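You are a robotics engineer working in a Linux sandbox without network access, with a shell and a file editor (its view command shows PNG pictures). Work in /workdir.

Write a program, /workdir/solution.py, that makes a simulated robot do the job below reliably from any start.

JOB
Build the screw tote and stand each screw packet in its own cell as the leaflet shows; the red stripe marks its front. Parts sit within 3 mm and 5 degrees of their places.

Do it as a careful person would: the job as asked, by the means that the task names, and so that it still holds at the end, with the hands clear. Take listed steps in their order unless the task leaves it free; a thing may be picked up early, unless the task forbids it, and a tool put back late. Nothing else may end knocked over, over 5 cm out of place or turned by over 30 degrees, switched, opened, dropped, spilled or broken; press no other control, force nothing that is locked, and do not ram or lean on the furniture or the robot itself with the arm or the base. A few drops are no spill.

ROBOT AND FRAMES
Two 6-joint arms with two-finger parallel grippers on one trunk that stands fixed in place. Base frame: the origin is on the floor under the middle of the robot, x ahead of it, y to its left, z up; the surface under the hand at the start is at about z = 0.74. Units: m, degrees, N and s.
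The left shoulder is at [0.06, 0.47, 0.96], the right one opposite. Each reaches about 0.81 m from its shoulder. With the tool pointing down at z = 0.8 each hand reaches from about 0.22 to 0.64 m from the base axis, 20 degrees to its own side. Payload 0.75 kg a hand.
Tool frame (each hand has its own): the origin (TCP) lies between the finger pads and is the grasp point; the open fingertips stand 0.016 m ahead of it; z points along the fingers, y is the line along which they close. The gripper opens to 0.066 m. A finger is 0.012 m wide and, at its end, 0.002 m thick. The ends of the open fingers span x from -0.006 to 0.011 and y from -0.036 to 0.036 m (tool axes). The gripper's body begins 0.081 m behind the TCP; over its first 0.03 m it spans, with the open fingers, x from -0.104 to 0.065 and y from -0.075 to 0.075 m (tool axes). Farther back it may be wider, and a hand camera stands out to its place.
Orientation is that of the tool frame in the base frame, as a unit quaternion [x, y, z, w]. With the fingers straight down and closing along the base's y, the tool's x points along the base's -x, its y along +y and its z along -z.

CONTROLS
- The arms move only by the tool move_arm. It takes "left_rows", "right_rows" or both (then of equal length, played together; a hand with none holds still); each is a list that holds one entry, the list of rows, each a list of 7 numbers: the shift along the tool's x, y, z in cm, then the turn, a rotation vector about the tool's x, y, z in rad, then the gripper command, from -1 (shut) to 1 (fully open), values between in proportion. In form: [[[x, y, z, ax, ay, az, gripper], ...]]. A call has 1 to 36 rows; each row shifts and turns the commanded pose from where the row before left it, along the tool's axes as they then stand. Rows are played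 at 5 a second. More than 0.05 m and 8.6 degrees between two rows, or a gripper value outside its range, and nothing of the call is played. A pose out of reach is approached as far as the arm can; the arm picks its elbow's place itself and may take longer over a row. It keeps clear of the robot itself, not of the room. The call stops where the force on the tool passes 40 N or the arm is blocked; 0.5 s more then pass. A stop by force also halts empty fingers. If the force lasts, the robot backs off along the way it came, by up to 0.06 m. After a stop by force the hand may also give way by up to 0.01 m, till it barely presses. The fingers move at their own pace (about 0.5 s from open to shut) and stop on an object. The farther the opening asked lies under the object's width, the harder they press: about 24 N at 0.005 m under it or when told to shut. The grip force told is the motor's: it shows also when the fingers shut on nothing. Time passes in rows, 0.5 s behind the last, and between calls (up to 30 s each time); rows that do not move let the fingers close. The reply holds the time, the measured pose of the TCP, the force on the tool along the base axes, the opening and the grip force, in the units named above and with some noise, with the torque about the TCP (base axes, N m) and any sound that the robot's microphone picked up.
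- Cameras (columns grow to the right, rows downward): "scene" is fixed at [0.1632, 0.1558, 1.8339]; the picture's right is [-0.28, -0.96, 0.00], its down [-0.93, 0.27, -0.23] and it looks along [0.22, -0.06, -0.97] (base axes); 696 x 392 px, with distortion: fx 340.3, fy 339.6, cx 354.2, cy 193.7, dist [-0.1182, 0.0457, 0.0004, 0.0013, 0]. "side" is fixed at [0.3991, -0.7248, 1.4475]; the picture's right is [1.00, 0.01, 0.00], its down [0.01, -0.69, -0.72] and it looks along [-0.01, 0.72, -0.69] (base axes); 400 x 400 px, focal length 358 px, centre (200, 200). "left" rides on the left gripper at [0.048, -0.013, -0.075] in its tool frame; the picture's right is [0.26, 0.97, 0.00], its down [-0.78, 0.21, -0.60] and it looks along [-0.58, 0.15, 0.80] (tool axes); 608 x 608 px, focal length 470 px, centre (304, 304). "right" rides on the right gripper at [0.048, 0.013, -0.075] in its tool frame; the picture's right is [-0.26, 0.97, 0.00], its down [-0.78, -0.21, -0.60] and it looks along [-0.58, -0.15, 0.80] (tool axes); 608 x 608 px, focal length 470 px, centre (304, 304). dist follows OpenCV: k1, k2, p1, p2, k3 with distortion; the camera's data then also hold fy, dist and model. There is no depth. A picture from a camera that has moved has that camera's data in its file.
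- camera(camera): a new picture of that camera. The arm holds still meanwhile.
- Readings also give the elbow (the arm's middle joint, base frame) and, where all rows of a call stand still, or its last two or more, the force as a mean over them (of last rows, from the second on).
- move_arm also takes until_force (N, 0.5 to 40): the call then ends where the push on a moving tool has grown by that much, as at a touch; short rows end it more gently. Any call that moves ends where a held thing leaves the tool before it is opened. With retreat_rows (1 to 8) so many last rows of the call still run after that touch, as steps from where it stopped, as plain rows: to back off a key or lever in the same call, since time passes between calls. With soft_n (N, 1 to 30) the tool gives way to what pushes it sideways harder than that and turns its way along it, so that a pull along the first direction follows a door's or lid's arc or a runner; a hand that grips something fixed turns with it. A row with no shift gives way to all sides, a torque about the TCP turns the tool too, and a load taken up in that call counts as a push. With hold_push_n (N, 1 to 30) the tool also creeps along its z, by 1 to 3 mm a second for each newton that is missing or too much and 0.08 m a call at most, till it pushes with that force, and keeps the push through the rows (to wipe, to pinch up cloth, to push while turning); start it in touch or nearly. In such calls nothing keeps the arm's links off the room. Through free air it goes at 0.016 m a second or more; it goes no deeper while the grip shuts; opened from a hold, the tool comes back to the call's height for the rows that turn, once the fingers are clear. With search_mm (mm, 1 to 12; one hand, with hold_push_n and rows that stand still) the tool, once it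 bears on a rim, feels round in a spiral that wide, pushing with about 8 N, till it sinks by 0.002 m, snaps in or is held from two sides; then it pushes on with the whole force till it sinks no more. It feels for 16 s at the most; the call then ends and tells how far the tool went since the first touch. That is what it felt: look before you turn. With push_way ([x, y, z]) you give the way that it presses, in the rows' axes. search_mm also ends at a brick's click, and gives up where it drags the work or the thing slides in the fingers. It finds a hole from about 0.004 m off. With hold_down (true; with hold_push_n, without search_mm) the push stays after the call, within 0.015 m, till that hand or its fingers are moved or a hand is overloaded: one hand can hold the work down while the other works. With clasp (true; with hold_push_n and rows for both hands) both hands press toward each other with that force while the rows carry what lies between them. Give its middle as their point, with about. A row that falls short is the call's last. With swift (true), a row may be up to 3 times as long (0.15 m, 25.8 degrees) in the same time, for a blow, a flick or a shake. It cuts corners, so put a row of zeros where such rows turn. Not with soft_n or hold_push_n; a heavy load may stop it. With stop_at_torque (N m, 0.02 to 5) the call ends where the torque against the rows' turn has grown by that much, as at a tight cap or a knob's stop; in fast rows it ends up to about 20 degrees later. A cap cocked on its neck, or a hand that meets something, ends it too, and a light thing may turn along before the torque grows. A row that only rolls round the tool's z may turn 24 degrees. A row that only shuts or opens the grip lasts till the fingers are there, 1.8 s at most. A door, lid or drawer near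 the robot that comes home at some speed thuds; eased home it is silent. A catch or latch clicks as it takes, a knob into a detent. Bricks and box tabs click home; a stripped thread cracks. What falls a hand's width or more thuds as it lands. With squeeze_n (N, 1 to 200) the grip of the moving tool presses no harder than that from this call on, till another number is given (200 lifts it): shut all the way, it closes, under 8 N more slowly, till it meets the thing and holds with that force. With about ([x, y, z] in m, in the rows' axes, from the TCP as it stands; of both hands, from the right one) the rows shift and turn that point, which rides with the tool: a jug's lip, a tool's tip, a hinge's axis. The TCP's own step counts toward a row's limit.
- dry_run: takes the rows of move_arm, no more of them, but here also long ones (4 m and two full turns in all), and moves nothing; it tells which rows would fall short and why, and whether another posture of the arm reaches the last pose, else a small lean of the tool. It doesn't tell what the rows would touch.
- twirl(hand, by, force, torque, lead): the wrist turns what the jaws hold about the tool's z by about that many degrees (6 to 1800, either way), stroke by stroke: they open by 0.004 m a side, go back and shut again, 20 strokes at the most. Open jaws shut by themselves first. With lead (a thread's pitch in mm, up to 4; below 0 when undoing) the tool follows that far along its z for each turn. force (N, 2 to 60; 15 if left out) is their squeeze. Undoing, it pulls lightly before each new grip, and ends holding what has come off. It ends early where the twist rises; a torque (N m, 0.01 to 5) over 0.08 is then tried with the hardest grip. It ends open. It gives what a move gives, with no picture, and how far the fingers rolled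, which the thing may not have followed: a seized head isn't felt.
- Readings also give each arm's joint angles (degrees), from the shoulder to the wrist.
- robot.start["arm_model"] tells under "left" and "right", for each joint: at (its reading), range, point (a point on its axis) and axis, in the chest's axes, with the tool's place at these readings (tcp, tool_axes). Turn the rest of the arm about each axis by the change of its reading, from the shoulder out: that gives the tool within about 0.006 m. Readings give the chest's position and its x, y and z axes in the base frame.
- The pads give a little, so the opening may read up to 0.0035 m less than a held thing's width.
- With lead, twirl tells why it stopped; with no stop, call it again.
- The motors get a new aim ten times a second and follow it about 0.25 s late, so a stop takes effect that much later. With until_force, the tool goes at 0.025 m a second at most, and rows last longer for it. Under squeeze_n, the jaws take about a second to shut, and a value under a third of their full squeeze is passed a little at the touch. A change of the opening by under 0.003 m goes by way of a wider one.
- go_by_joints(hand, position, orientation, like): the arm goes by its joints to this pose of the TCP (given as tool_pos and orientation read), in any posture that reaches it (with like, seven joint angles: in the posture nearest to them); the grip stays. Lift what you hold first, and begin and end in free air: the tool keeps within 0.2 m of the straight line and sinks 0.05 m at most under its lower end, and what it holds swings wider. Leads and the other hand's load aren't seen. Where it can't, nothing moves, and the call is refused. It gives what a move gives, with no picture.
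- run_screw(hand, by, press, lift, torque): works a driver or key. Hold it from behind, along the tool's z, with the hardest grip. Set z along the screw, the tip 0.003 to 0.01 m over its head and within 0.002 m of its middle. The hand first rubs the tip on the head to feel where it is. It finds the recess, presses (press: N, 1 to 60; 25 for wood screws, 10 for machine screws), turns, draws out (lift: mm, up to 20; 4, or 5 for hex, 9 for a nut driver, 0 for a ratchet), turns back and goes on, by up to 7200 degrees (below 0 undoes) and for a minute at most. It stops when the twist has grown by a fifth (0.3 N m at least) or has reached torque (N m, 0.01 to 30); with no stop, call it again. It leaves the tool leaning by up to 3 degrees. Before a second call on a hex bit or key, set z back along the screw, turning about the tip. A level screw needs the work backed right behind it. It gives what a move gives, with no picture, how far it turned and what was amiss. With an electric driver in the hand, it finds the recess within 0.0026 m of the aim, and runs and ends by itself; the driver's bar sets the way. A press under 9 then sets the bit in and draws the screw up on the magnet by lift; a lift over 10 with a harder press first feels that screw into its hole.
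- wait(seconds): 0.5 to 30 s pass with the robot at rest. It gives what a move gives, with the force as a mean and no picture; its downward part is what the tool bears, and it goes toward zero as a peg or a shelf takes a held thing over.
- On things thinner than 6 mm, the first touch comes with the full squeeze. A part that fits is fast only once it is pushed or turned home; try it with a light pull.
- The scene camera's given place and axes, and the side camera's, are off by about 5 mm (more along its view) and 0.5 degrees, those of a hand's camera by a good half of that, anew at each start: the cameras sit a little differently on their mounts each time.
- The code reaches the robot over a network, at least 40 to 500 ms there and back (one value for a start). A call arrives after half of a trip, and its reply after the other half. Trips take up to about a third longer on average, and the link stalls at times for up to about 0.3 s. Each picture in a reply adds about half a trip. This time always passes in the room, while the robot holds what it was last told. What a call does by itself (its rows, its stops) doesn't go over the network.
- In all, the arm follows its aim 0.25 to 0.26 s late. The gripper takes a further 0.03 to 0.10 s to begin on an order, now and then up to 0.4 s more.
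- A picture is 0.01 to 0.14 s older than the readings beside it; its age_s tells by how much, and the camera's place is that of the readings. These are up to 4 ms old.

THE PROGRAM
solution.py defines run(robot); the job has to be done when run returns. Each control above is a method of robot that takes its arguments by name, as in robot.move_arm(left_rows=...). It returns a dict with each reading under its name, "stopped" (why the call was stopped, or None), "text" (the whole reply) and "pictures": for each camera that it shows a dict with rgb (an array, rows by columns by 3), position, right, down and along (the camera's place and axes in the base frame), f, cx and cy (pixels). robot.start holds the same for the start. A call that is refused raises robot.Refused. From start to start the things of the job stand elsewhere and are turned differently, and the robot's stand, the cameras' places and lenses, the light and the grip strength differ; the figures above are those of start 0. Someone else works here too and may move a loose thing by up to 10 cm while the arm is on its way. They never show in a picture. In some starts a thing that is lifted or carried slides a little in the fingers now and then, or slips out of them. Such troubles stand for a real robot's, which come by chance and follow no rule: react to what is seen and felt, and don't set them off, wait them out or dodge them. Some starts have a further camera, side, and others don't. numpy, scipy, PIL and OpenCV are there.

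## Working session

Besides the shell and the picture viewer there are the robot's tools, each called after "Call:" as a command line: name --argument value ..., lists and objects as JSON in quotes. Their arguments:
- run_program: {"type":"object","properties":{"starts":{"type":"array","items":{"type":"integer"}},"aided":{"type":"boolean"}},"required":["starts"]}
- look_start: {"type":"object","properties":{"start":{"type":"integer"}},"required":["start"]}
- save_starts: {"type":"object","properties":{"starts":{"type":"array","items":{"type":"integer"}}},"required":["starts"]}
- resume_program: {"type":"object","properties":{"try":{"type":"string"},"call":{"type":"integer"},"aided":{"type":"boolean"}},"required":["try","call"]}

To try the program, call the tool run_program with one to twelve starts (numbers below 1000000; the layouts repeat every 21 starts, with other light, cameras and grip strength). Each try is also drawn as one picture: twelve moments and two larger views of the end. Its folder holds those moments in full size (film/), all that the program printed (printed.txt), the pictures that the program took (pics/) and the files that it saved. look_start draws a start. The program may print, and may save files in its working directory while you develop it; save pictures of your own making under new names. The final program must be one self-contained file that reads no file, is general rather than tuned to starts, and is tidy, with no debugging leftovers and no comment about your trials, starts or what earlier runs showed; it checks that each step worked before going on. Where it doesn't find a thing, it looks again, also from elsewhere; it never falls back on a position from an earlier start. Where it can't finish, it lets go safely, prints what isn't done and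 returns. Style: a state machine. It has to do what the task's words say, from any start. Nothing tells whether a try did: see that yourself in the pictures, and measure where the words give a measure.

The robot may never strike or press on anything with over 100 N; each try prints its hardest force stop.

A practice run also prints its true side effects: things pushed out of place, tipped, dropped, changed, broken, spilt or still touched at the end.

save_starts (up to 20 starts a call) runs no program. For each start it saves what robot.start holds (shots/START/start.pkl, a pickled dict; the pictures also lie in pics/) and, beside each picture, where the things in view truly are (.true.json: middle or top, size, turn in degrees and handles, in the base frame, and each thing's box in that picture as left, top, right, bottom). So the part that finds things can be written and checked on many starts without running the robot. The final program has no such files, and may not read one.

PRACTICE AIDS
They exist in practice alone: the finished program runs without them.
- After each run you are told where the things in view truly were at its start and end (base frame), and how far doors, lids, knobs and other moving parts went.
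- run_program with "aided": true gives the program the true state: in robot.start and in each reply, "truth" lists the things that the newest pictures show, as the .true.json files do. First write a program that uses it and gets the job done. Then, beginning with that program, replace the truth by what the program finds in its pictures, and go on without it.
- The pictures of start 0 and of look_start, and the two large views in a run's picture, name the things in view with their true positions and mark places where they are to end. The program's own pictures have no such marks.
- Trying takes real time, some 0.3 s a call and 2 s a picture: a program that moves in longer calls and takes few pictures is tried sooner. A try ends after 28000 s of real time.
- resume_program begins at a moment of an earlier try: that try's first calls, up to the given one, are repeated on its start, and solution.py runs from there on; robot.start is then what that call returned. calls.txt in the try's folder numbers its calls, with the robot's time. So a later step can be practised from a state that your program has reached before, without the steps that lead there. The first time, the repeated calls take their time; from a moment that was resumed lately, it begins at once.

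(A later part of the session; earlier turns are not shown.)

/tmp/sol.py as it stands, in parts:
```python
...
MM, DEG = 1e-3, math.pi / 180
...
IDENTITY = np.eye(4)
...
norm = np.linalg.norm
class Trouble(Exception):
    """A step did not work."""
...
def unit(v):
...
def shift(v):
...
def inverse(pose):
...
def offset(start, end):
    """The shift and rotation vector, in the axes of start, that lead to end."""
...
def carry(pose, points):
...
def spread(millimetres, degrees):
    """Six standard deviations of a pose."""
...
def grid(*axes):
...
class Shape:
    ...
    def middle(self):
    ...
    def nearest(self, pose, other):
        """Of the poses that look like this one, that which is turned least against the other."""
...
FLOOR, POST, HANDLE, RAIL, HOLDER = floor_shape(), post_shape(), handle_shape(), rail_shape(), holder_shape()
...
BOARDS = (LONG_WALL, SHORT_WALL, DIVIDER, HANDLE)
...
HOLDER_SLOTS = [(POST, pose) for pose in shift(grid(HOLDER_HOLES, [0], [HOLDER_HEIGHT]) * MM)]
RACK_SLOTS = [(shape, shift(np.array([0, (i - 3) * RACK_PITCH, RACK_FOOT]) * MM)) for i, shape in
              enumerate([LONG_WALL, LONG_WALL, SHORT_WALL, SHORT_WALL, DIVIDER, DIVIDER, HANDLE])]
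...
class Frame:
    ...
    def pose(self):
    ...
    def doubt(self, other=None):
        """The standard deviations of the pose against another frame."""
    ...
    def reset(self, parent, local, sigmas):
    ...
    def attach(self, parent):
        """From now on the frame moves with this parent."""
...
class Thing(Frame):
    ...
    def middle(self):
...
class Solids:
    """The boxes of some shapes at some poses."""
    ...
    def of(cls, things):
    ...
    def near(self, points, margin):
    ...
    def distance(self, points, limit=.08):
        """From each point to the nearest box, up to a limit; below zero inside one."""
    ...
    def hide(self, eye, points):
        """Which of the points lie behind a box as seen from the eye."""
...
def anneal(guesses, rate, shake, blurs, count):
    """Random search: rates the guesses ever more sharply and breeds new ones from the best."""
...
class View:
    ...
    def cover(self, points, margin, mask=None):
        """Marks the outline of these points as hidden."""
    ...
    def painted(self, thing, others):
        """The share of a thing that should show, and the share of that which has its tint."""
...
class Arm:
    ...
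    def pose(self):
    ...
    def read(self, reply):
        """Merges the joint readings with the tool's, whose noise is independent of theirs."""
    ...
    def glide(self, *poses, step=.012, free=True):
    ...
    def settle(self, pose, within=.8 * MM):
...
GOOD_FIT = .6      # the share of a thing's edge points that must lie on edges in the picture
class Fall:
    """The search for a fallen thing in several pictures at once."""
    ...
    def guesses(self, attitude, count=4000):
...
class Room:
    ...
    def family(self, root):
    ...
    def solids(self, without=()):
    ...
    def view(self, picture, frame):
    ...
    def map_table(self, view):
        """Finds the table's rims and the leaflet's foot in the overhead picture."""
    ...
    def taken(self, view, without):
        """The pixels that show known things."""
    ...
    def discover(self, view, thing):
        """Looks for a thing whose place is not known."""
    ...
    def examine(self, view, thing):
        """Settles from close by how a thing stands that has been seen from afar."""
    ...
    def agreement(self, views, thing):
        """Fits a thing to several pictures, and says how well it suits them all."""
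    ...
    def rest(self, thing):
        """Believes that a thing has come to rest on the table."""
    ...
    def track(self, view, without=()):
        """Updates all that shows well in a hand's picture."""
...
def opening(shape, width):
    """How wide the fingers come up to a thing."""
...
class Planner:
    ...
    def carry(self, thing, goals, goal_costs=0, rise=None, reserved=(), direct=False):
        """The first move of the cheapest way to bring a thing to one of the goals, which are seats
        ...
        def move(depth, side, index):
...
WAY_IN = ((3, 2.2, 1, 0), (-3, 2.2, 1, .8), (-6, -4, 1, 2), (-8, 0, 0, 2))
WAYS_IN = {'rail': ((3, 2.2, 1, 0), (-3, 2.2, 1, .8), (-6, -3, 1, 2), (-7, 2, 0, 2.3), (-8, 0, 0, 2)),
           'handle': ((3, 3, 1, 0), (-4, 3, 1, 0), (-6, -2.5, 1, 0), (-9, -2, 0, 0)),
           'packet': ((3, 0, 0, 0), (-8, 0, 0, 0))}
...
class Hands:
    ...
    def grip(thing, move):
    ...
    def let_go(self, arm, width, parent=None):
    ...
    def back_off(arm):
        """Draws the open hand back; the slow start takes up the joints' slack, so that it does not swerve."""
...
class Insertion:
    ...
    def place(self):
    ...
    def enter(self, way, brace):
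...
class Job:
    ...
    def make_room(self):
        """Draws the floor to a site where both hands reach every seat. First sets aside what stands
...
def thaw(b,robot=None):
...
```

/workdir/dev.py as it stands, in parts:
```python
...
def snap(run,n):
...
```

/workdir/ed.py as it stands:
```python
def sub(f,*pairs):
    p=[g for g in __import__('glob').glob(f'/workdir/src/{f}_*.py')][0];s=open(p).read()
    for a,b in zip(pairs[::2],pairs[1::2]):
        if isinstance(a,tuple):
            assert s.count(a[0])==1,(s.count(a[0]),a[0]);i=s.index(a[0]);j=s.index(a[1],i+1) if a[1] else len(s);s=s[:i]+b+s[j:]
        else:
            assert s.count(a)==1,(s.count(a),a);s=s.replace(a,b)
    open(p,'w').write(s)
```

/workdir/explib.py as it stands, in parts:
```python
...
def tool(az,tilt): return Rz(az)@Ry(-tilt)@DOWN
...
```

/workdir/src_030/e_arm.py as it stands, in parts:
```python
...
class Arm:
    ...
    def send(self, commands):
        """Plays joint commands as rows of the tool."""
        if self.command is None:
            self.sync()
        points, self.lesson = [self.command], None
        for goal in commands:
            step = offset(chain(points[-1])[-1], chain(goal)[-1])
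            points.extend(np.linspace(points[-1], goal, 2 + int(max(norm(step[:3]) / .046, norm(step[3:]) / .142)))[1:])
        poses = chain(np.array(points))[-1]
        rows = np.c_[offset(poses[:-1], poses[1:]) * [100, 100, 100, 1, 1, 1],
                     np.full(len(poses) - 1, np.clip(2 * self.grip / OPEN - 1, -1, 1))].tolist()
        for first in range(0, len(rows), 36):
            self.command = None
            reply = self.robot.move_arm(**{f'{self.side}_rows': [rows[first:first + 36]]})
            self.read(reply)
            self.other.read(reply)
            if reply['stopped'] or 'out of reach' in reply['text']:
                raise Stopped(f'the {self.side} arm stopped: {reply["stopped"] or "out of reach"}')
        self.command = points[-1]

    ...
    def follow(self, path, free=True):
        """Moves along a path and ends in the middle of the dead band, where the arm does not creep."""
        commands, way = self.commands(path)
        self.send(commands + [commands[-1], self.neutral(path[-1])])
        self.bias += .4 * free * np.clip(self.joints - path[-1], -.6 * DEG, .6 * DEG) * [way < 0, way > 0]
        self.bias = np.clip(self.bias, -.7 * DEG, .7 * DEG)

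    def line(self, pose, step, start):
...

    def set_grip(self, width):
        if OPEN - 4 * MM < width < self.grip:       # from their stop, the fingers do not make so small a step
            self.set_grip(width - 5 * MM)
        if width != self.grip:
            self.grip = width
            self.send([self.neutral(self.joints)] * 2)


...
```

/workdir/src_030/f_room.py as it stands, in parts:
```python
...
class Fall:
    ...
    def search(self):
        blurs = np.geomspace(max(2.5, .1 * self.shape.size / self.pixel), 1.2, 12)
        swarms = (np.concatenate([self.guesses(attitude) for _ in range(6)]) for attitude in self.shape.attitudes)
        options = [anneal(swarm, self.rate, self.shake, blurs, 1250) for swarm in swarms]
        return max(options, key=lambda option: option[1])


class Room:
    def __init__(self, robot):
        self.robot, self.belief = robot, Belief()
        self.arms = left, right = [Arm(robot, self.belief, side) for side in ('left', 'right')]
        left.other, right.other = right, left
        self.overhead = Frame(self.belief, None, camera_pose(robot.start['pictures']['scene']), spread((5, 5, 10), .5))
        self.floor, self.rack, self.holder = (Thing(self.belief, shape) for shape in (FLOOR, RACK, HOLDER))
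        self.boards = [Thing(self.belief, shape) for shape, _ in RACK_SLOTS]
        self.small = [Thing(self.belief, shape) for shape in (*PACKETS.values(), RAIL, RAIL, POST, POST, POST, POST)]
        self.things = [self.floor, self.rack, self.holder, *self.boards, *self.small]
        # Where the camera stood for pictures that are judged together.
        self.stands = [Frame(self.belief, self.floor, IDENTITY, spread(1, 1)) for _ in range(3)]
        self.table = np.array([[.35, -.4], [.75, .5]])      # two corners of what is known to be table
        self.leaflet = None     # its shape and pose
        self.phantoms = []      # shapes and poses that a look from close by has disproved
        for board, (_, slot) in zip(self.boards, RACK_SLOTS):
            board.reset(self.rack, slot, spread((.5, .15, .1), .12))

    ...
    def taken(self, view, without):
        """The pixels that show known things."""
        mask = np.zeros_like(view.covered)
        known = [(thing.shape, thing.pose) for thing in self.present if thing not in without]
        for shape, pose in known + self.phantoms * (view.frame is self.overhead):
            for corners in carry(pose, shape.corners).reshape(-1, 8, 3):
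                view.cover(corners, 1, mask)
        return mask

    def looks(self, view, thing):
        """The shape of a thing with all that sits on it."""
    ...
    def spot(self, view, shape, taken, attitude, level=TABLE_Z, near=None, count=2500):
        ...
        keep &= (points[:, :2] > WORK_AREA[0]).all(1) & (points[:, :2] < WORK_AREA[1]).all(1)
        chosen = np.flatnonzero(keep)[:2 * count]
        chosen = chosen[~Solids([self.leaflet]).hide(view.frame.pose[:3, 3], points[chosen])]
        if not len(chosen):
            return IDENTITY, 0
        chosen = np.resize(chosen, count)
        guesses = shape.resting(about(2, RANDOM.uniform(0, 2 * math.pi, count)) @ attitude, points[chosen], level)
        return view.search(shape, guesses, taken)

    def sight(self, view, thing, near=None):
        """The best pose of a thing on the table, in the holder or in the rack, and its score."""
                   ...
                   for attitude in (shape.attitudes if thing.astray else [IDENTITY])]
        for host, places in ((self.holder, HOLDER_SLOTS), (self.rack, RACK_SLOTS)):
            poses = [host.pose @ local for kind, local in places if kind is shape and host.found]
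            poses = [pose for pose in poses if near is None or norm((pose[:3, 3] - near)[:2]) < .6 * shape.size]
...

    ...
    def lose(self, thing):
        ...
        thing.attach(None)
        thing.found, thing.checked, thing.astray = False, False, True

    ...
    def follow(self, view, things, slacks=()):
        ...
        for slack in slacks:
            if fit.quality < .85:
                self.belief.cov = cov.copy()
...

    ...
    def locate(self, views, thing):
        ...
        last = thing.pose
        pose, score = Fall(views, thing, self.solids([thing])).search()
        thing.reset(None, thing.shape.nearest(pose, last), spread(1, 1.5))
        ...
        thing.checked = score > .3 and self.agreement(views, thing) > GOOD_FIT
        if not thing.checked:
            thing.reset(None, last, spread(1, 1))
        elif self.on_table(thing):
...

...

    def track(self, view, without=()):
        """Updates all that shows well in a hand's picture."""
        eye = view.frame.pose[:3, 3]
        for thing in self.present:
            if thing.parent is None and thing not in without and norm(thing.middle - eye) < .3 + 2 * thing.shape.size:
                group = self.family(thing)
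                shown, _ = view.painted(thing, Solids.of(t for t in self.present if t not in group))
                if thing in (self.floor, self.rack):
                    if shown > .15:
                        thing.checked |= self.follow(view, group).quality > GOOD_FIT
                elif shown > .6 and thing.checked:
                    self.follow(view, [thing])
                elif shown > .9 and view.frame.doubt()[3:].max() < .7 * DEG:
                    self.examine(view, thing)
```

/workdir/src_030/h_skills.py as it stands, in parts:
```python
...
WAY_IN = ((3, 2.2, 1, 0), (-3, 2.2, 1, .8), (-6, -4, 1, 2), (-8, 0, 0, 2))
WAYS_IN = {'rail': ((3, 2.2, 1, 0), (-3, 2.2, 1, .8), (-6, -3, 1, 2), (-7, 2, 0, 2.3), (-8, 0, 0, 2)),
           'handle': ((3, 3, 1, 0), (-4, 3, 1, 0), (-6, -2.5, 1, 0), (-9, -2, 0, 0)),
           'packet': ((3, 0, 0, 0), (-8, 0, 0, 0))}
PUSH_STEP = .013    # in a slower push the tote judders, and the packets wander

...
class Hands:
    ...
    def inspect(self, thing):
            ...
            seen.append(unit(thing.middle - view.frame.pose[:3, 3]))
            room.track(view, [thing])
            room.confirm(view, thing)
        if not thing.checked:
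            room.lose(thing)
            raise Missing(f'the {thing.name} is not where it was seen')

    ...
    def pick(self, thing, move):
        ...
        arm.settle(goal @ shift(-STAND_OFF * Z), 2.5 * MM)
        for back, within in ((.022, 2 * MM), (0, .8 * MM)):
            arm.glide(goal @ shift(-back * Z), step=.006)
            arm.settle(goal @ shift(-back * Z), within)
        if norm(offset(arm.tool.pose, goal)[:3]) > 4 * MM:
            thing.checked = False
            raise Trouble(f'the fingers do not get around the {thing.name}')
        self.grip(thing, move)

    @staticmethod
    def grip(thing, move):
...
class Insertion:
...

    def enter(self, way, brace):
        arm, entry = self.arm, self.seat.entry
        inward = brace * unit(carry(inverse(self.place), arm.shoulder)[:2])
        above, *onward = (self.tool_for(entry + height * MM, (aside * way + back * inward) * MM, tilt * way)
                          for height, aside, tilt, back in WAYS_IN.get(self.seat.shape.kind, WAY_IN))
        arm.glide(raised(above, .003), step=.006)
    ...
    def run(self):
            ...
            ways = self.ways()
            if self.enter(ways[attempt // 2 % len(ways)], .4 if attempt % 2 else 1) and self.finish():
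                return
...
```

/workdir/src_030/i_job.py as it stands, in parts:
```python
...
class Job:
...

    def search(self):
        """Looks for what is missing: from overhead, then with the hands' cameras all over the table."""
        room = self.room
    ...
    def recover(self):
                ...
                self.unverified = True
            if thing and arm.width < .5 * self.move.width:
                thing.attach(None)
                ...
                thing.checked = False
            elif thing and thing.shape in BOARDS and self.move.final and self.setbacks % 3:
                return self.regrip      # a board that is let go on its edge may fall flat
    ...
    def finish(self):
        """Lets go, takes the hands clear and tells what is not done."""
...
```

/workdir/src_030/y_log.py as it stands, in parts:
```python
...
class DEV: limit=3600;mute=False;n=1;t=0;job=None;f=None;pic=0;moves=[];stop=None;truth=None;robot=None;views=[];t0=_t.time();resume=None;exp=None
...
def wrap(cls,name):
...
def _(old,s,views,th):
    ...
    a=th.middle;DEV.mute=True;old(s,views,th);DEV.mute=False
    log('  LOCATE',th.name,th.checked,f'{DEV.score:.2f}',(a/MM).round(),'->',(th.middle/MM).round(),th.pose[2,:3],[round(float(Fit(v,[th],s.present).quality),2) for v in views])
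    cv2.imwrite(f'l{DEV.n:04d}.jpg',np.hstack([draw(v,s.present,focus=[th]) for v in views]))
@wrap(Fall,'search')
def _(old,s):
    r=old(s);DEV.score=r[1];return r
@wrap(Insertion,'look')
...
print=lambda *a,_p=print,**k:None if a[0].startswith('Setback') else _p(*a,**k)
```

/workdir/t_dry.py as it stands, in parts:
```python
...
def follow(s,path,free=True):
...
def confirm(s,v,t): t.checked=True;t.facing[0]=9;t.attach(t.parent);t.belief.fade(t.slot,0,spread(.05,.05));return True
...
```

```bash
cd /workdir && W=170 ./lg 030_start200005 130 240 'TROUBLE|STATE|PLAN|REPLY|floor n|sight' | cut -c1-170
```

```text
[133 257] STATE make_room rail
[134 257] PLAN yellow packet right from [501 -120 773.] to [600 -430 740.] lean 0 0 at [0 0 14.] w 0.052000000000000005 final True [] 0.2s
[134 257] STATE pick yellow packet
[138 262] sight@138 yellow packet 0.27 [483.72 -82.45 740 ]
[138 262] TROUBLE the yellow packet has moved ['pick', 'pick']
[138 262] STATE recover yellow packet
[139 266] STATE take_stock yellow packet
[142 269] sight@142 yellow packet 0.44 [483.81 -82.21 740 ]
[142 269] STATE take_stock yellow packet
[142 269] STATE make_room yellow packet
[143 269] PLAN yellow packet right from [484 -82 773.] to [590 -440 740.] lean 0 0 at [0 0 33.] w 0.042 final True [] 0.2s
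[143 269] STATE pick yellow packet
[153 284] STATE set_down yellow packet
[161 298] STATE make_room yellow packet
[162 298] PLAN holder left from [359 104 750.] to [570 630 740.] lean 0 0 at [0 0 10.] w 0.04 final True [] 0.1s
[162 298] STATE pick holder
[166 305] fit@166 floor n73 q0.21 z2 [0 0 -0 0 -0 0.]
[172 314] STATE set_down holder
[180 332] STATE make_room holder
[185 341] fit@185 floor n74 q1.00 z4 [-12.5 1.9 0.7 -0 -0.2 -1.9]
[185 341] TROUBLE the floor has moved ['make_room', 'drag_floor', 'pick']
[185 341] STATE recover holder
[185 341] STATE take_stock holder
[185 341] STATE make_room holder
[189 344] fit@189 floor n114 q0.89 z2 [-0.3 0.7 0 -0.2 0 0 ]
[196 354] REPLY {'stopped': 'stopped in row 4 (left hand): the held thing left the tool; the commanded pose is now the measured one', 'stopped in row 4 (left hand)': 'the
[196 354] TROUBLE the left arm stopped: stopped in row 4 (left hand): the held thing left the tool; the commanded pose is now the measured one ['make_room', 'drag_floor',
[196 354] STATE recover holder
[196 354] STATE take_stock holder
[201 361] fit@201 floor n195 q0.99 z50 [0.2 7.8 -6.6 -0.8 0.9 0.6]
[201 361] STATE take_stock holder
[201 361] STATE make_room holder
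[205 365] fit@205 floor n115 q0.97 z14 [-0.7 1.2 -1.8 -0 -0 -0 ]
[213 376] TROUBLE the fingers have not got the floor ['make_room', 'drag_floor', 'pick', 'grip']
[213 376] STATE recover holder
[215 380] STATE make_room holder
[219 387] fit@219 floor n214 q0.02 z0 [-0 0 0 0 -0 0.]
[219 387] sight@219 floor 0.42 [423.96 117.5 758 ]
[219 387] fit@219 floor n134 q0.97 z1 [-0.2 -0.7 0.3 -0 0 0.1]
[223 392] fit@223 floor n115 q0.83 z7 [-1.6 0.5 0.2 -0.2 0.2 -0.2]
[233 411] STATE choose holder
[234 411] PLAN post right from [410 -165 779.] to [284 -75 758.] lean 1 0 at [0 0 30.] w 0.022 final True [] 0.2s
[234 411] STATE pick post
```

```bash
cd /workdir; W=170 ./lg 030_start200005 143 157 'move|fit' | cut -c1-150; echo; W=170 ./lg 030_start200005 186 233 'move|fit.*floor|TROUBLE' | cut -c1-150; r=runs/030_start200005; ls $r/o01[4-5]*.jpg $r/o02[01]*.jpg | xargs -n1 basename | tr '\n' ' '; python3 mont.py v/m.png 3 0.7 $r/o0142.jpg $r/o014[67].jpg $r/o0189.jpg $r/o0201.jpg $r/o0205.jpg $r/o0219.jpg
```

```text
[144 273] move right rows14 to [485 -83.8 834.5] err [-0.4 0.9 -1.3] dq [0.03 0.29 -0.31 0.19 0.14 -0.05] w 0.0658
[146 274] fit@146 green packet n60 q1.00 z0 [-0.1 -0.2 -0 -0 -0 -0 ]
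[146 274] fit@146 post n82 q0.95 z1 [-0.1 -0.2 0.1 -0 0 0 ]
[146 274] fit@146 yellow packet n42 q0.98 z2 [0.3 0.2 -0.4 -0.1 -0.1 0.1]
[148 278] move right rows5 to [485.6 -84.9 806.7] err [0 -0.5 -1 ] dq [0.01 -0.07 0.35 -0.12 -0.34 0.1 ] w 0.0528
[149 279] move right rows4 to [485.2 -85.4 784.3] err [-0.4 -0.9 -1.5] dq [-0.07 0.11 0.09 0.07 0.04 -0.01] w 0.0528
[150 280] move right rows1 to [485.9 -84.9 787.1] err [0.3 -0.5 1.4] dq [-0.08 -0.13 -0.01 0.06 0.15 -0.01] w 0.0528
[151 282] move right rows1 to [485.6 -84.7 787.2] err [0 -0.3 1.5] dq [-0.01 -0.1 -0.09 -0.04 0.26 -0.02] w 0.0528
[152 283] move right rows1 to [485.9 -83.7 786.9] err [0.3 0.8 1.2] dq [0.01 0.02 -0.28 0.07 0.17 0.01] w 0.0528
[154 286] move right rows5 to [485.3 -84.2 809.9] err [-0.8 -0.2 -2.7] dq [0 0.31 -0.08 0.1 0.09 0 ] w 0.0413
[155 290] move right rows14 to [592.8 -439.7 811.4] err [0 0.3 -1.3] dq [0.05 0.42 -0.54 -0.04 0.53 0.23] w 0.0413
[157 291] fit@157 yellow packet n47 q1.00 z0 [-0 0.2 0.2 0 0.2 0.2]

[187 344] move left rows5 to [465.6 73 820 ] err [-0.8 -0.4 0.3] dq [-0.06 -0.14 0.2 -0.07 -0.09 0.07] w 0.066
[189 344] fit@189 floor n114 q0.89 z2 [-0.3 0.7 0 -0.2 0 0 ]
[192 349] move left rows5 to [464.9 74.2 791.9] err [-1.7 -0.2 0.1] dq [-0.09 -0.3 0.57 -0.12 -0.27 -0.02] w 0.064
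[193 350] move left rows4 to [466.9 74.9 771 ] err [0.4 0.4 1.2] dq [-0 -0.08 -0.09 0.19 0.2 -0.01] w 0.064
[194 352] move left rows1 to [466.6 74.4 770.2] err [0.1 -0 0.4] dq [0.01 0.01 -0.09 -0.03 0.1 -0.01] w 0.064
[196 354] TROUBLE the left arm stopped: stopped in row 4 (left hand): the held thing left the tool; the commanded pose is now the measured one ['make_
[198 358] move left rows10 to [396.2 142.4 908.5] err [1 -1 -1.] dq [0.07 0.31 -0.27 -0.23 -0.04 0.4 ] w 0.0
[201 361] fit@201 floor n195 q0.99 z50 [0.2 7.8 -6.6 -0.8 0.9 0.6]
[203 364] move left rows10 to [466 72.9 821.7] err [0.9 1.4 1.6] dq [0.18 -0.27 0.2 -0.03 0.01 0.3 ] w 0.066
[205 365] fit@205 floor n115 q0.97 z14 [-0.7 1.2 -1.8 -0 -0 -0 ]
[208 368] move left rows1 to [466.8 71.1 821.3] err [-0.5 0.7 0.3] dq [0.05 -0.26 0.45 -0.08 -0.17 0.17] w 0.064
[209 370] move left rows5 to [468.2 70.4 791.8] err [1.1 0 -1 ] dq [0.04 0.28 -0.35 0.12 0.05 -0.14] w 0.064
[210 372] move left rows4 to [467.4 69.7 771.9] err [0.3 -0.7 1 ] dq [0.01 0.07 -0.34 -0.1 0.23 0.06] w 0.064
[211 374] move left rows1 to [467.6 69.9 771.9] err [0.5 -0.4 0.9] dq [0 -0.03 -0.13 0 0.04 0.08] w 0.0638
[212 375] move left rows1 to [467.6 69.8 771.9] err [0.5 -0.5 0.9] dq [0 -0.16 0.13 0 -0.24 0.08] w 0.0638
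[213 376] TROUBLE the fingers have not got the floor ['make_room', 'drag_floor', 'pick', 'grip']
[215 380] move left rows9 to [468.1 71.5 825.2] err [-0.7 0.6 2.5] dq [-0.01 -0.55 0.57 -0.01 -0.13 -0 ] w 0.008
[216 384] move left rows16 to [384.9 140.4 889 ] err [-0 0.2 -2.5] dq [0 0.33 -0.03 0.04 -0.01 0.03] w 0.008
[219 387] fit@219 floor n214 q0.02 z0 [-0 0 0 0 -0 0.]
[219 387] fit@219 floor n134 q0.97 z1 [-0.2 -0.7 0.3 -0 0 0.1]
[221 392] move left rows15 to [439.1 119 819.7] err [-0.3 0.2 0.9] dq [-0.08 -0.09 -0.02 0.2 0.18 -0.14] w 0.0658
[223 392] fit@223 floor n115 q0.83 z7 [-1.6 0.5 0.2 -0.2 0.2 -0.2]
[226 397] move left rows5 to [440.2 119.5 790.7] err [-0.5 -0.2 -0.7] dq [-0.1 0.16 -0.16 0.14 0.21 -0.05] w 0.0637
[227 399] move left rows4 to [441.2 118.2 769.1] err [0.5 -1.5 -0.4] dq [-0.07 0.16 -0.24 -0.05 -0.14 0.04] w 0.0637
[228 400] move left rows1 to [440.7 120.7 767.9] err [-0 1 -1.7] dq [0.04 0.15 0.07 0.13 -0.05 -0.06] w 0.0637
[229 401] move left rows1 to [440.9 119.5 769.2] err [0.1 -0.1 -0.3] dq [0.02 0.05 -0.03 -0.06 -0.04 -0.04] w 0.0637
[231 407] move left rows17 to [361.8 33 769.4] err [6.2 3.1 0.4] dq [0.59 0.17 -0.44 0.44 0.32 -0.37] w 0.0592
[233 411] move left rows9 to [360.6 31.4 820.1] err [0.3 -0.8 0.1] dq [0.01 0.08 -0.17 -0.08 -0.03 -0.11] w 0.0641
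o0142.jpg o0143.jpg o0146.jpg o0157.jpg o0201.jpg o0202.jpg o0205.jpg o0219.jpg 
```

View /workdir/v/m.png

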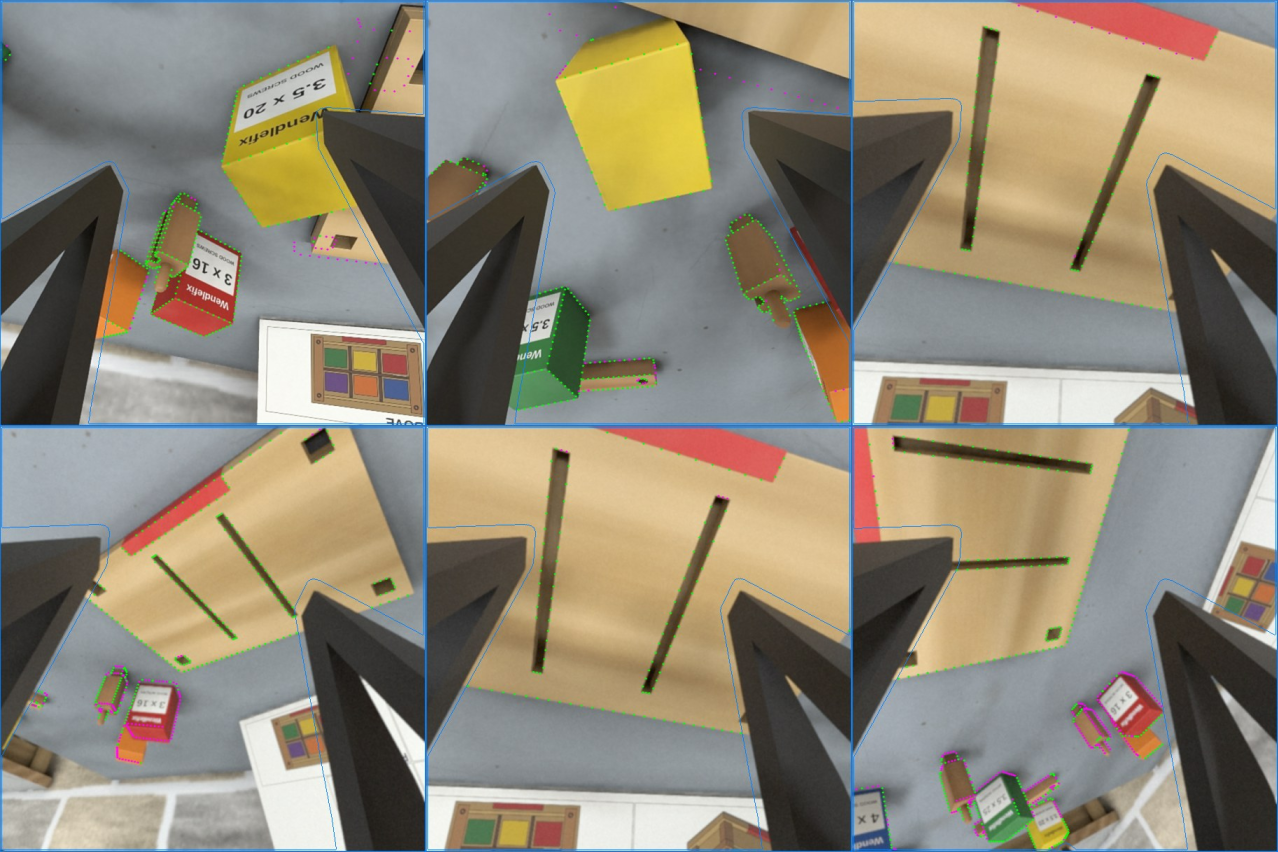

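```bash
cd /workdir && cat > e30.py <<'E'
from ed import sub
sub('f',
('    def search(self):\n        blurs','class Room'),
'''    def search(self, slots):
        """The best pose of each kind and its score: in one of the slots, and fallen on each of its sides."""
        blurs = np.geomspace(max(2.5, .1 * self.shape.size / self.pixel), 1.2, 12)
        if len(slots):
            yield anneal(slots, self.rate, self.shake, (2, 1.5, 1.2, 1.2), 250)
        for attitude in self.shape.attitudes:
            swarm = np.concatenate([self.guesses(attitude) for _ in range(6)])
            yield anneal(swarm, self.rate, self.shake, blurs, 1250)


''',
'''        self.phantoms = []      # shapes and poses that a look from close by has disproved
''','''        self.phantoms = []      # shapes and poses that a look from close by has disproved
        self.touched = False    # until a hand has gone down among the things, none has fallen over
''',
'''                view.cover(corners, 1, mask)
        return mask
''','''                view.cover(corners, 1, mask)
        view.cover(carry(self.leaflet[1], grid((-.2, .2), (.01, .1), (.01, .3))), 0, mask)
        return mask
''',
'''        chosen = np.flatnonzero(keep)[:2 * count]
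        chosen = chosen[~Solids([self.leaflet]).hide(view.frame.pose[:3, 3], points[chosen])]
        if not len(chosen):
            return IDENTITY, 0
        chosen = np.resize(chosen, count)
''','''        chosen, leaflet, eye = np.flatnonzero(keep)[:2 * count], Solids([self.leaflet]), view.frame.pose[:3, 3]
        chosen = chosen[~leaflet.hide(eye, points[chosen])]
        if not len(chosen):
            return IDENTITY, 0
        chosen = np.resize(chosen, count)
''',
'''        return view.search(shape, guesses, taken)

''','''        pose, score = view.search(shape, guesses, taken)
        return pose, score * (not leaflet.hide(eye, carry(pose, shape.middle[None]))[0])

    def slots(self, thing):
        """The poses in the holder or the rack that suit a thing and that no other one has."""
        others = self.solids([thing])
        poses = [host.pose @ local for host, places in ((self.holder, HOLDER_SLOTS), (self.rack, RACK_SLOTS))
                 for shape, local in places if shape is thing.shape and host.found]
        return np.array([pose @ facing for pose in poses for facing in thing.shape.facings
                         if others.distance(carry(pose, thing.shape.middle)) > 0]).reshape(-1, 4, 4)

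''',
('        for host, places in ((self.holder, HOLDER_SLOTS), (self.rack, RACK_SLOTS)):\n            poses','        return max(options, key=lambda option: option[1])\n\n    def adopt'),
'''        slots = self.slots(thing)
        if near is not None:
            slots = slots[norm(slots[:, :2, 3] - near[:2], axis=1) < .6 * shape.size]
        if len(slots):
            host = self.holder if shape is POST else self.rack
            options.append(view.search(shape, slots, self.taken(view, [thing, host]), count=400))
''',
'thing.found, thing.checked, thing.astray = False, False, True','thing.found, thing.checked, thing.astray = False, False, self.touched',
'            if fit.quality < .85:','            if fit.merit < .85:',
('        pose, score = Fall(views, thing','        if not thing.checked:\n            thing.reset(None, last'),
'''
        def rate(pose):
            thing.reset(None, thing.shape.nearest(pose, last), spread(1, 1.5))
            thing.facing[:] = 0
            return self.agreement(views, thing)

        options = list(Fall(views, thing, self.solids([thing])).search(self.slots(thing)))
        least = max(.3, .85 * max(score for _, score in options))
        options = [(score + rate(pose), pose) for pose, score in options if score > least]
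        thing.checked = bool(options) and rate(max(options, key=lambda option: option[0])[1]) > GOOD_FIT
''',
('    def track(self',None),
'''    def track(self, view, without=()):
        """Updates all that shows well in a hand's picture, and lists what is plainly not in its place."""
        eye, gone = view.frame.pose[:3, 3], []
        for thing in self.present:
            if thing.parent is None and thing not in without and norm(thing.middle - eye) < .3 + 2 * thing.shape.size:
                group, large = self.family(thing), thing in (self.floor, self.rack)
                shown, _ = view.painted(thing, Solids.of(t for t in self.present if t not in group))
                if shown > .15 if large else shown > .6 and thing.checked:
                    fit = self.follow(view, group)
                    thing.checked |= fit.quality > GOOD_FIT
                    gone += [thing] * bool(fit.count > 25 and fit.quality < .3 and thing is not self.rack)
                elif shown > .9 and view.frame.doubt()[3:].max() < .7 * DEG:
                    self.examine(view, thing)
        return gone
''')
sub('h',
('WAYS_IN = {','PUSH_STEP'),
'''WAYS_IN = {'rail': [((3, .8, 1, 0), (-4, .8, 1, .3), (-8, 0, 0, 1)), ((3, 0, 0, 0), (-1, 0, 0, 0), (-8, 0, 0, 2))],
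           'handle': [((3, 3, 1, 0), (-4, 3, 1, 0), (-6, -2.5, 1, 0), (-9, -2, 0, 0))],
           'packet': [((3, 0, 0, 0), (-8, 0, 0, 0))]}
''',
'''        room.track(view, [thing])
        there = room.confirm(view, thing) or thing is arm.other.held
        if not there or np.any(np.abs(offset(planned, thing.pose)) > spread(6, 8)):
            raise Trouble(f'the {thing.name} has moved')
''','''        moved = room.track(view, [thing])
        for other in moved:
            other.checked = False
        there = room.confirm(view, thing) or thing is arm.other.held
        if not there or np.any(np.abs(offset(planned, thing.pose)) > spread(6, 8)):
            moved.append(thing)
        if moved:
            raise Trouble(f'the {moved[-1].name} has moved')
        room.touched = True
''',
('        for back, within in ((.022','        self.grip(thing, move)\n\n    @staticmethod'),
'''        for back, within in ((.022, 2 * MM), (0, .8 * MM)):
            if not arm.advance(goal @ shift(-back * Z), within):
                for other in room.present:
                    other.checked &= other is not thing and bool(other.parent or norm(other.middle - goal[:3, 3]) > .12)
                self.back_off(arm)
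                raise Trouble(f'the fingers do not get around the {thing.name}')
''',
'''    def enter(self, way, brace):
        arm, entry = self.arm, self.seat.entry
        inward = brace * unit(carry(inverse(self.place), arm.shoulder)[:2])
''','''    def enter(self, way, attempt):
        arm, entry, paths = self.arm, self.seat.entry, WAYS_IN.get(self.seat.shape.kind, [WAY_IN])
        inward = (.4 if attempt % 2 else 1) * unit(carry(inverse(self.place), arm.shoulder)[:2])
''',
'in WAYS_IN.get(self.seat.shape.kind, WAY_IN))','in paths[attempt % len(paths)])',
'.4 if attempt % 2 else 1) and self.finish()','attempt) and self.finish()')
sub('e',
'''        self.bias += .4 * free * np.clip(self.joints - path[-1], -.6 * DEG, .6 * DEG) * [way < 0, way > 0]
        self.bias = np.clip(self.bias, -.7 * DEG, .7 * DEG)
''','''        miss = self.joints - path[-1]
        if free and np.abs(miss).max() < 1.8 * DEG:
            self.bias += .4 * np.clip(miss, -.6 * DEG, .6 * DEG) * [way < 0, way > 0]
            self.bias = np.clip(self.bias, -.7 * DEG, .7 * DEG)
''',
'points, self.lesson = [self.command], None','points = [self.command]',
'''    def set_grip(self, width):''','''    def advance(self, pose, within):
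        """Moves slowly to a pose; says whether nothing was in the way."""
        self.glide(pose, step=.006)
        for _ in range(2):
            if norm(offset(self.tool.pose, pose)[:3]) < .01:
                self.settle(pose, within)
            if norm(offset(self.tool.pose, pose)[:3]) < within + 3 * MM:
                return True
        return False

    def set_grip(self, width):''')
sub('i',
('            if thing and arm.width < .5 * self.move.width:','            elif thing and thing.shape in BOARDS'),
'''            slipped = thing and arm.width < .5 * self.move.width
            if thing is room.floor:
                self.hands.let_go(arm, 0 if slipped else opening(FLOOR, self.move.width))
                room.rest(thing)
                thing.checked = False
            elif slipped:
                thing.attach(None)
                thing.astray, thing.checked, arm.held = True, False, None
''')
sub('y',"r=old(s);DEV.score=r[1];return r","r=list(old(s,sl));DEV.score=[round(float(x[1]),2) for x in r];return r","@wrap(Fall,'search')\ndef _(old,s):","@wrap(Fall,'search')\ndef _(old,s,sl):","f'{DEV.score:.2f}'","DEV.score")
E
python3 e30.py && grep -n "lesson" src/*.py; grep -n "self.move.width\|self.move =" src/i_job.py; cat t_fall.py | head -30; cat t_scene.py; cat t_dry.py
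```

```text
src/x_draw.py:27:Arm.claims=[];Arm.lesson=None
70:        self.thing = self.move = self.goals = None
266:                self.move = self.planner.carry(thing, goals, costs, reserved=reserved)
293:                self.move = plan(thing, goals, rise=rise)
295:        self.move = last_plan(thing, goals, rise=rise)
320:        self.move = self.move.onward
341:        self.move = move._replace(grasp=inverse(symmetry) @ move.grasp, target=place)
361:                    self.move = self.planner.carry(seat.thing, place[None], rise=.005, direct=True)
374:            slipped = thing and arm.width < .5 * self.move.width
376:                self.hands.let_go(arm, 0 if slipped else opening(FLOOR, self.move.width))
385:                self.move = self.planner.aside(self.move)
416:            self.move = self.planner.carry(holder, goals[free], 50 * norm(shifts[free], axis=1))
from t_dry import *
import re
rng=np.random.default_rng(int(sys.argv[1]));kinds=sys.argv[3:]
C=[]
for d in sorted(glob.glob('runs/026_start1000[12]*')):
    for l in open(d+'/log.txt'):
        m=re.match(r'\[(\d+) \d+\] STATE pick (.*) real',l)
        if m and int(m[1])>200: C.append((d,int(m[1]),m[2]))
for it in range(int(sys.argv[2])):
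    k=kinds[it%len(kinds)];c=[x for x in C if k in x[2]];d,n,name=c[rng.integers(len(c))]
    job=thaw(open(f'{d}/s{n:04d}_pick.snap','rb').read(),Fake(None));th=job.thing;room=job.room
    if th.seat or not job.floor_near: continue
    sol=room.solids([th]);a=th.middle
    for _ in range(500):
        spot=a+(room.floor.middle-a)*rng.uniform(0,.7)+rng.normal(size=3)*.04
        yaw=heading(th.pose)+rng.normal()*(.4 if th.shape in BOARDS else 5)
        p=th.shape.resting(about(2,yaw)@(lambda A:A if rng.random()<.5 else A.T)(th.shape.attitudes[rng.integers(1,len(th.shape.attitudes))]),spot)
        pts=carry(p,th.shape.edges[:,0])
        if sol.distance(pts).min()>.001 and room.inside_table(pts).min()>-.01: break
    th.reset(None,p,spread(.1,.1));job.state=job.choose
    job.verify=lambda:None;od=job.decide;job.decide=lambda:None if th.seat else od()
    Job.after_setback=lambda s:(L.append(f'\n  !!{sys.exc_info()[1]}'),N.update(sb=1),oa(s) if N['sb']<2 else None)[-1]
    go(job,f'{d[-2:]}@{n} {(th.middle[:2]/MM).round()} {(yaw/DEG)%360:.0f} gap{sol.distance(pts).min()/MM:.0f}')
from dev import *
ims=[]
def cases():
    for r in sorted(glob.glob('runs/00[89]_*/log.pkl')+glob.glob('runs/010_*/log.pkl')):
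        rd,c=pickle.load(open(r,'rb'));rd=dict(rd,pictures=c['pictures']);yield r[5:16],rd,c.get('truth')
    for s in (5,9):
        L=pickle.load(open(f'runs/003_start{s}/log.pkl','rb'))
        for l in L:
            if l[0]=='go': rd=l[3]
            elif l[1]=='scene': yield str(s),dict(rd,pictures=l[3]['pictures']),l[3].get('truth');break
for name,st,tr in cases():
    if sys.argv[1:] and not any(name.endswith(a) for a in sys.argv[1:]): continue
    t=time.time();room=Room(Fake(st));v=room.view(st['pictures']['scene'],room.overhead);room.map_table(v);out=''
    for th in [room.floor,room.rack,room.holder]+room.small:
        room.discover(v,th);e=min(norm(np.array(x['centre'])-th.middle) for x in tr)*1000;out+=f' {th.name[:3]} {th.score:.2f}'+(f'/{e:.0f}' if th.name[:3] in('flo','red','yel','rai','pos') else '')
    print(name,f'{time.time()-t:.1f}s',out)
    im=draw(v,room.present,2);cv2.polylines(im,[(v.pixels(np.c_[room.table,[.74]*4])*2).astype(np.int32)],True,(0,255,255))
    sh,p=room.leaflet
    for b in carry(p,sh.corners).reshape(-1,8,3): cv2.polylines(im,[(v.pixels(b[[0,4]])*2).astype(np.int32)],True,(0,0,255))
    c=(v.pixels(np.array([.52,.05,.74]))*2).astype(int);ims.append(im[max(0,c[1]-300):c[1]+300,max(0,c[0]-450):c[0]+450])
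mont(ims[:4],2,.9)
"""t_dry.py snapglob... : runs the job from a snapshot with ideal arms and no vision"""
from dev import *
import traceback
class F: quality=1.
L=[];N=collections.Counter()
def follow(s,path,free=True):
    path=np.array(path);N['rows']+=len(path)+4.5;N['calls']+=1
    if s.leeway(path).min()<-4*DEG: L.append(f'!range{s.leeway(path).min()/DEG:.0f}')
    if Planner.apart(s,path).min()<.02: L.append(f'!apart{Planner.apart(s,path).min()/MM:.0f}{[f.name for f in traceback.extract_stack()][-4:-1]}')
    s.joints=path[-1];s.torque=burden(s.joints);return ''
def set_grip(s,w): s.grip=w;s.width=w or N['w']
def confirm(s,v,t): t.checked=True;t.facing[0]=9;t.attach(t.parent);t.belief.fade(t.slot,0,spread(.05,.05));return True
def look(s,*arms): N['pics']+=len(arms);return [types.SimpleNamespace(frame=a.camera) for a in arms]
Arm.sync=lambda s:None;Arm.follow=follow;Arm.set_grip=set_grip;Room.confirm=confirm;Room.look=look;Room.track=Room.review=lambda *a:None;Room.follow=lambda *a:F
Room.audit=lambda *a:True
op=Hands.pick
def pick(s,t,m):
    N['w']=m.width;ln=lambda p:round(math.degrees(math.acos(np.clip(-(p@m.grasp)[2,2],-1,1))))
    L.append(f'{t.name[:3]}{m.arm.side[0].upper()}{ln(t.pose) or ""}{"/%d"%ln(m.target) if ln(m.target)!=ln(t.pose) else ""}{"" if m.final else "*"}');op(s,t,m)
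Hands.pick=pick
opu=Hands.push
def push(s,t,c,w,g):
    r=opu(s,t,c,w,g)
    if r: L.append(f'push{(w[:2]*1000).round()}@{(c[:3,3]*1000).round()}')
    return r
Hands.push=push
def locate(s,v,t): t.checked=True
Room.locate=locate
oa=Job.after_setback
def after(s,tr):
    e=sys.exc_info()[1];L.append(f'\n  !!{e} {[f.name for f in traceback.extract_tb(e.__traceback__)][1:]}');N['sb']+=1;open(f'/tmp/fail{N["name"]}_{N["sb"]}.snap','wb').write(freeze(s,s.room.robot))
    return oa(s,tr) if N['sb']<5 else None
Job.after_setback=after;S.print=lambda *a:None
def go(job,name):
    [b.reset(job.room.rack,s[1],spread(.1,.1)) for b,s in zip(job.room.boards,RACK_SLOTS) if b.parent is job.room.rack]
    job.room.stands=[Frame(job.room.belief,job.room.floor,IDENTITY,spread(1,1)) for _ in range(3)]
    for s in job.seats[13:]: s.local[:2,3]=np.sign(s.local[:2,3])*[CELL_X*MM,CELL_Y*MM];s.step=7+bool(s.local[0,3])
    job.milestones=set();L.clear();N.clear();N['name']=name;t=time.process_time();job.run()
    print(name,' '.join(L),f"| open {sum(not s.thing for s in job.seats)} real~{(N['rows']*.13+N['calls']*.3+N['pics']*2.3)/60:.0f}min cpu{time.process_time()-t:.0f}",flush=True)
if __name__=='__main__':
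    for f in sys.argv[1:]: go(thaw(open(f,'rb').read(),Fake(None)),f.split('/')[1][9:])
```

```bash
cd /workdir && cat > e31.py <<'E'
from ed import sub
sub('h',
'''                for other in room.present:
                    other.checked &= other is not thing and bool(other.parent or norm(other.middle - goal[:3, 3]) > .12)
''','''                thing.checked = False
''')
sub('i',
('            slipped = thing and','                room.rest(thing)\n                thing.checked'),
'''            if thing is room.floor:
                self.hands.let_go(arm, opening(FLOOR, arm.width))
''','            elif slipped:','            elif thing and arm.width < .5 * self.move.width:')
sub('x','Arm.lesson=None','Room.touched=True')
E
python3 e31.py; sed -i 's/Room.track=Room.review=lambda \*a:None/Room.track=Room.review=lambda *a:[]/' t_dry.py
cat > t_surv.py <<'E'
from dev import *
runs=sorted(glob.glob('runs/02[79]_*')+glob.glob('runs/03*_*'))[int(sys.argv[1])::2]
for run in runs:
    fs=sorted(glob.glob(run+'/v*.snap'));n=int(fs[0][-9:-5]);room,v=snap(run,n)
    ref=thaw(open(sorted(glob.glob(run+'/s*make_room.snap'))[0],'rb').read()).room
    room.map_table(v);out=''
    sc=[];old=room.sight
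    def sight(*a):
        r=old(*a);sc.append(r[1]);return r
    room.sight=sight
    for th in room.things:
        if not th.found and not th.parent:
            if room.discover(v,th) and th in(room.floor,room.rack): room.follow(v,room.family(th))
            e=min(norm(t.middle-th.middle) for t in ref.things if t.name==th.name)/MM
            if not th.found or e>25: out+=f' [{th.name} {sc[-1]:.2f} {"PHANTOM" if th.found else "missed"}]'
    print(run[5:],np.array(sc).round(2),out,flush=True)
E
export OMP_NUM_THREADS=1 OPENBLAS_NUM_THREADS=1; python3 t_surv.py 0 > /tmp/a0 & python3 t_surv.py 1 > /tmp/a1; wait; cat /tmp/a0 /tmp/a1 | sort
```

```text
027_start100024 [0.82 0.69 0.79 0.58 0.79 0.91 0.62 0.76 0.89 0.9  0.84 0.71 0.67 0.64 0.55] 
027_start100025 [0.81 0.73 0.89 0.8  0.82 0.87 0.9  0.72 0.9  0.79 0.77 0.62 0.57 0.53 0.5 ] 
027_start100026 [0.84 0.78 0.91 0.7  0.63 0.62 0.7  0.66 0.72 0.84 0.79 0.68 0.68 0.67 0.64] 
027_start100027 [0.81 0.74 0.82 0.84 0.72 0.72 0.65 0.59 0.7  0.86 0.8  0.63 0.58 0.59 0.56] 
027_start100028 [0.85 0.74 0.86 0.82 0.81 0.65 0.63 0.8  0.75 0.88 0.81 0.65 0.63 0.56 0.5 ] 
027_start100029 [0.82 0.74 0.87 0.71 0.78 0.76 0.65 0.79 0.77 0.88 0.86 0.66 0.66 0.57 0.57] 
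027_start100030 [0.78 0.69 0.81 0.61 0.64 0.68 0.59 0.6  0.6  0.8  0.74 0.68 0.61 0.61 0.58] 
027_start100031 [0.84 0.73 0.85 0.67 0.6  0.81 0.69 0.69 0.62 0.9  0.84 0.73 0.63 0.59 0.45] 
027_start100032 [0.82 0.81 0.85 0.73 0.6  0.85 0.69 0.65 0.58 0.88 0.76 0.83 0.64 0.6  0.58]  [green packet 0.69 PHANTOM]
027_start100033 [0.78 0.72 0.71 0.72 0.69 0.65 0.72 0.58 0.66 0.87 0.79 0.66 0.58 0.53 0.52] 
027_start100042 [0.77 0.76 0.87 0.8  0.74 0.83 0.91 0.9  0.93 0.93 0.77 0.79 0.71 0.63 0.58] 
027_start100046 [0.75 0.75 0.8  0.88 0.88 0.89 0.81 0.88 0.92 0.84 0.79 0.59 0.58 0.57 0.54]  [red packet 0.88 PHANTOM]
029_start200004 [0.8  0.76 0.79 0.72 0.7  0.63 0.7  0.76 0.73 0.84 0.85 0.66 0.63 0.64 0.6 ] 
029_start200007 [0.82 0.78 0.87 0.72 0.73 0.7  0.63 0.62 0.75 0.87 0.84 0.71 0.64 0.59 0.59] 
029_start200012 [0.81 0.74 0.81 0.78 0.69 0.67 0.75 0.72 0.65 0.91 0.81 0.72 0.69 0.64 0.62] 
029_start200013 [0.8  0.57 0.89 0.87 0.88 0.94 0.74 0.83 0.93 0.76 0.72 0.73 0.64 0.63 0.65]  [floor 0.80 PHANTOM] [orange packet 0.88 PHANTOM]
029_start200015 [0.82 0.78 0.89 0.82 0.79 0.91 0.78 0.76 0.91 0.87 0.89 0.73 0.71 0.61 0.59] 
029_start200016 [0.78 0.75 0.89 0.71 0.89 0.79 0.78 0.72 0.95 0.86 0.79 0.73 0.7  0.63 0.53] 
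029_start200017 [0.81 0.75 0.93 0.85 0.83 0.67 0.72 0.82 0.76 0.91 0.82 0.71 0.63 0.62 0.6 ] 
029_start200018 [0.79 0.77 0.71 0.86 0.71 0.89 0.84 0.86 0.77 0.95 0.84 0.68 0.59 0.58 0.55] 
029_start200019 [0.85 0.7  0.8  0.7  0.67 0.61 0.78 0.63 0.55 0.87 0.76 0.57 0.57 0.55 0.54] 
029_start200020 [0.79 0.7  0.8  0.76 0.74 0.8  0.66 0.64 0.94 0.91 0.81 0.77 0.78 0.7  0.57] 
029_start200022 [0.85 0.8  0.92 0.91 0.72 0.89 0.88 0.9  0.75 0.93 0.85 0.74 0.71 0.64 0.64] 
029_start59 [0.83 0.81 0.86 0.74 0.75 0.72 0.61 0.66 0.58 0.85 0.84 0.74 0.63 0.62 0.59] 
030_start200005 [0.81 0.72 0.83 0.76 0.76 0.81 0.85 0.78 0.8  0.92 0.77 0.65 0.6  0.59 0.57] 
030_start200006 [0.76 0.75 0.85 0.67 0.91 0.74 0.78 0.74 0.72 0.86 0.79 0.7  0.75 0.71 0.68] 
030_start200008 [0.8  0.65 0.67 0.91 0.72 0.83 0.63 0.87 0.73 0.77 0.68 0.67 0.61 0.56 0.56]  [red packet 0.91 PHANTOM]
030_start200009 [0.82 0.73 0.88 0.86 0.86 0.7  0.75 0.93 0.85 0.88 0.92 0.75 0.62 0.61 0.54]  [red packet 0.86 PHANTOM]
030_start200010 [0.82 0.81 0.87 0.68 0.77 0.63 0.55 0.8  0.76 0.84 0.83 0.7  0.66 0.58 0.39]  [post 0.39 missed]
030_start200011 [0.73 0.71 0.87 0.68 0.72 0.72 0.8  0.69 0.83 0.87 0.85 0.67 0.69 0.64 0.67] 
030_start200014 [0.8  0.71 0.68 0.74 0.6  0.76 0.69 0.64 0.7  0.8  0.75 0.63 0.57 0.57 0.49] 
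030_start200021 [0.77 0.7  0.85 0.7  0.82 0.82 0.76 0.93 0.85 0.86 0.8  0.74 0.68 0.54 0.55] 
030_start200023 [0.82 0.77 0.82 0.89 0.63 0.82 0.77 0.73 0.63 0.9  0.82 0.65 0.61 0.59 0.59] 
030_start200024 [0.79 0.75 0.81 0.64 0.54 0.75 0.83 0.8  0.57 0.81 0.77 0.6  0.59 0.57 0.56] 
030_start200028 [0.83 0.76 0.89 0.85 0.85 0.86 0.73 0.82 0.9  0.92 0.85 0.67 0.65 0.65 0.61] 
030_start200037 [0.8  0.73 0.89 0.69 0.84 0.78 0.8  0.71 0.97 0.83 0.79 0.69 0.69 0.65 0.56] 
```

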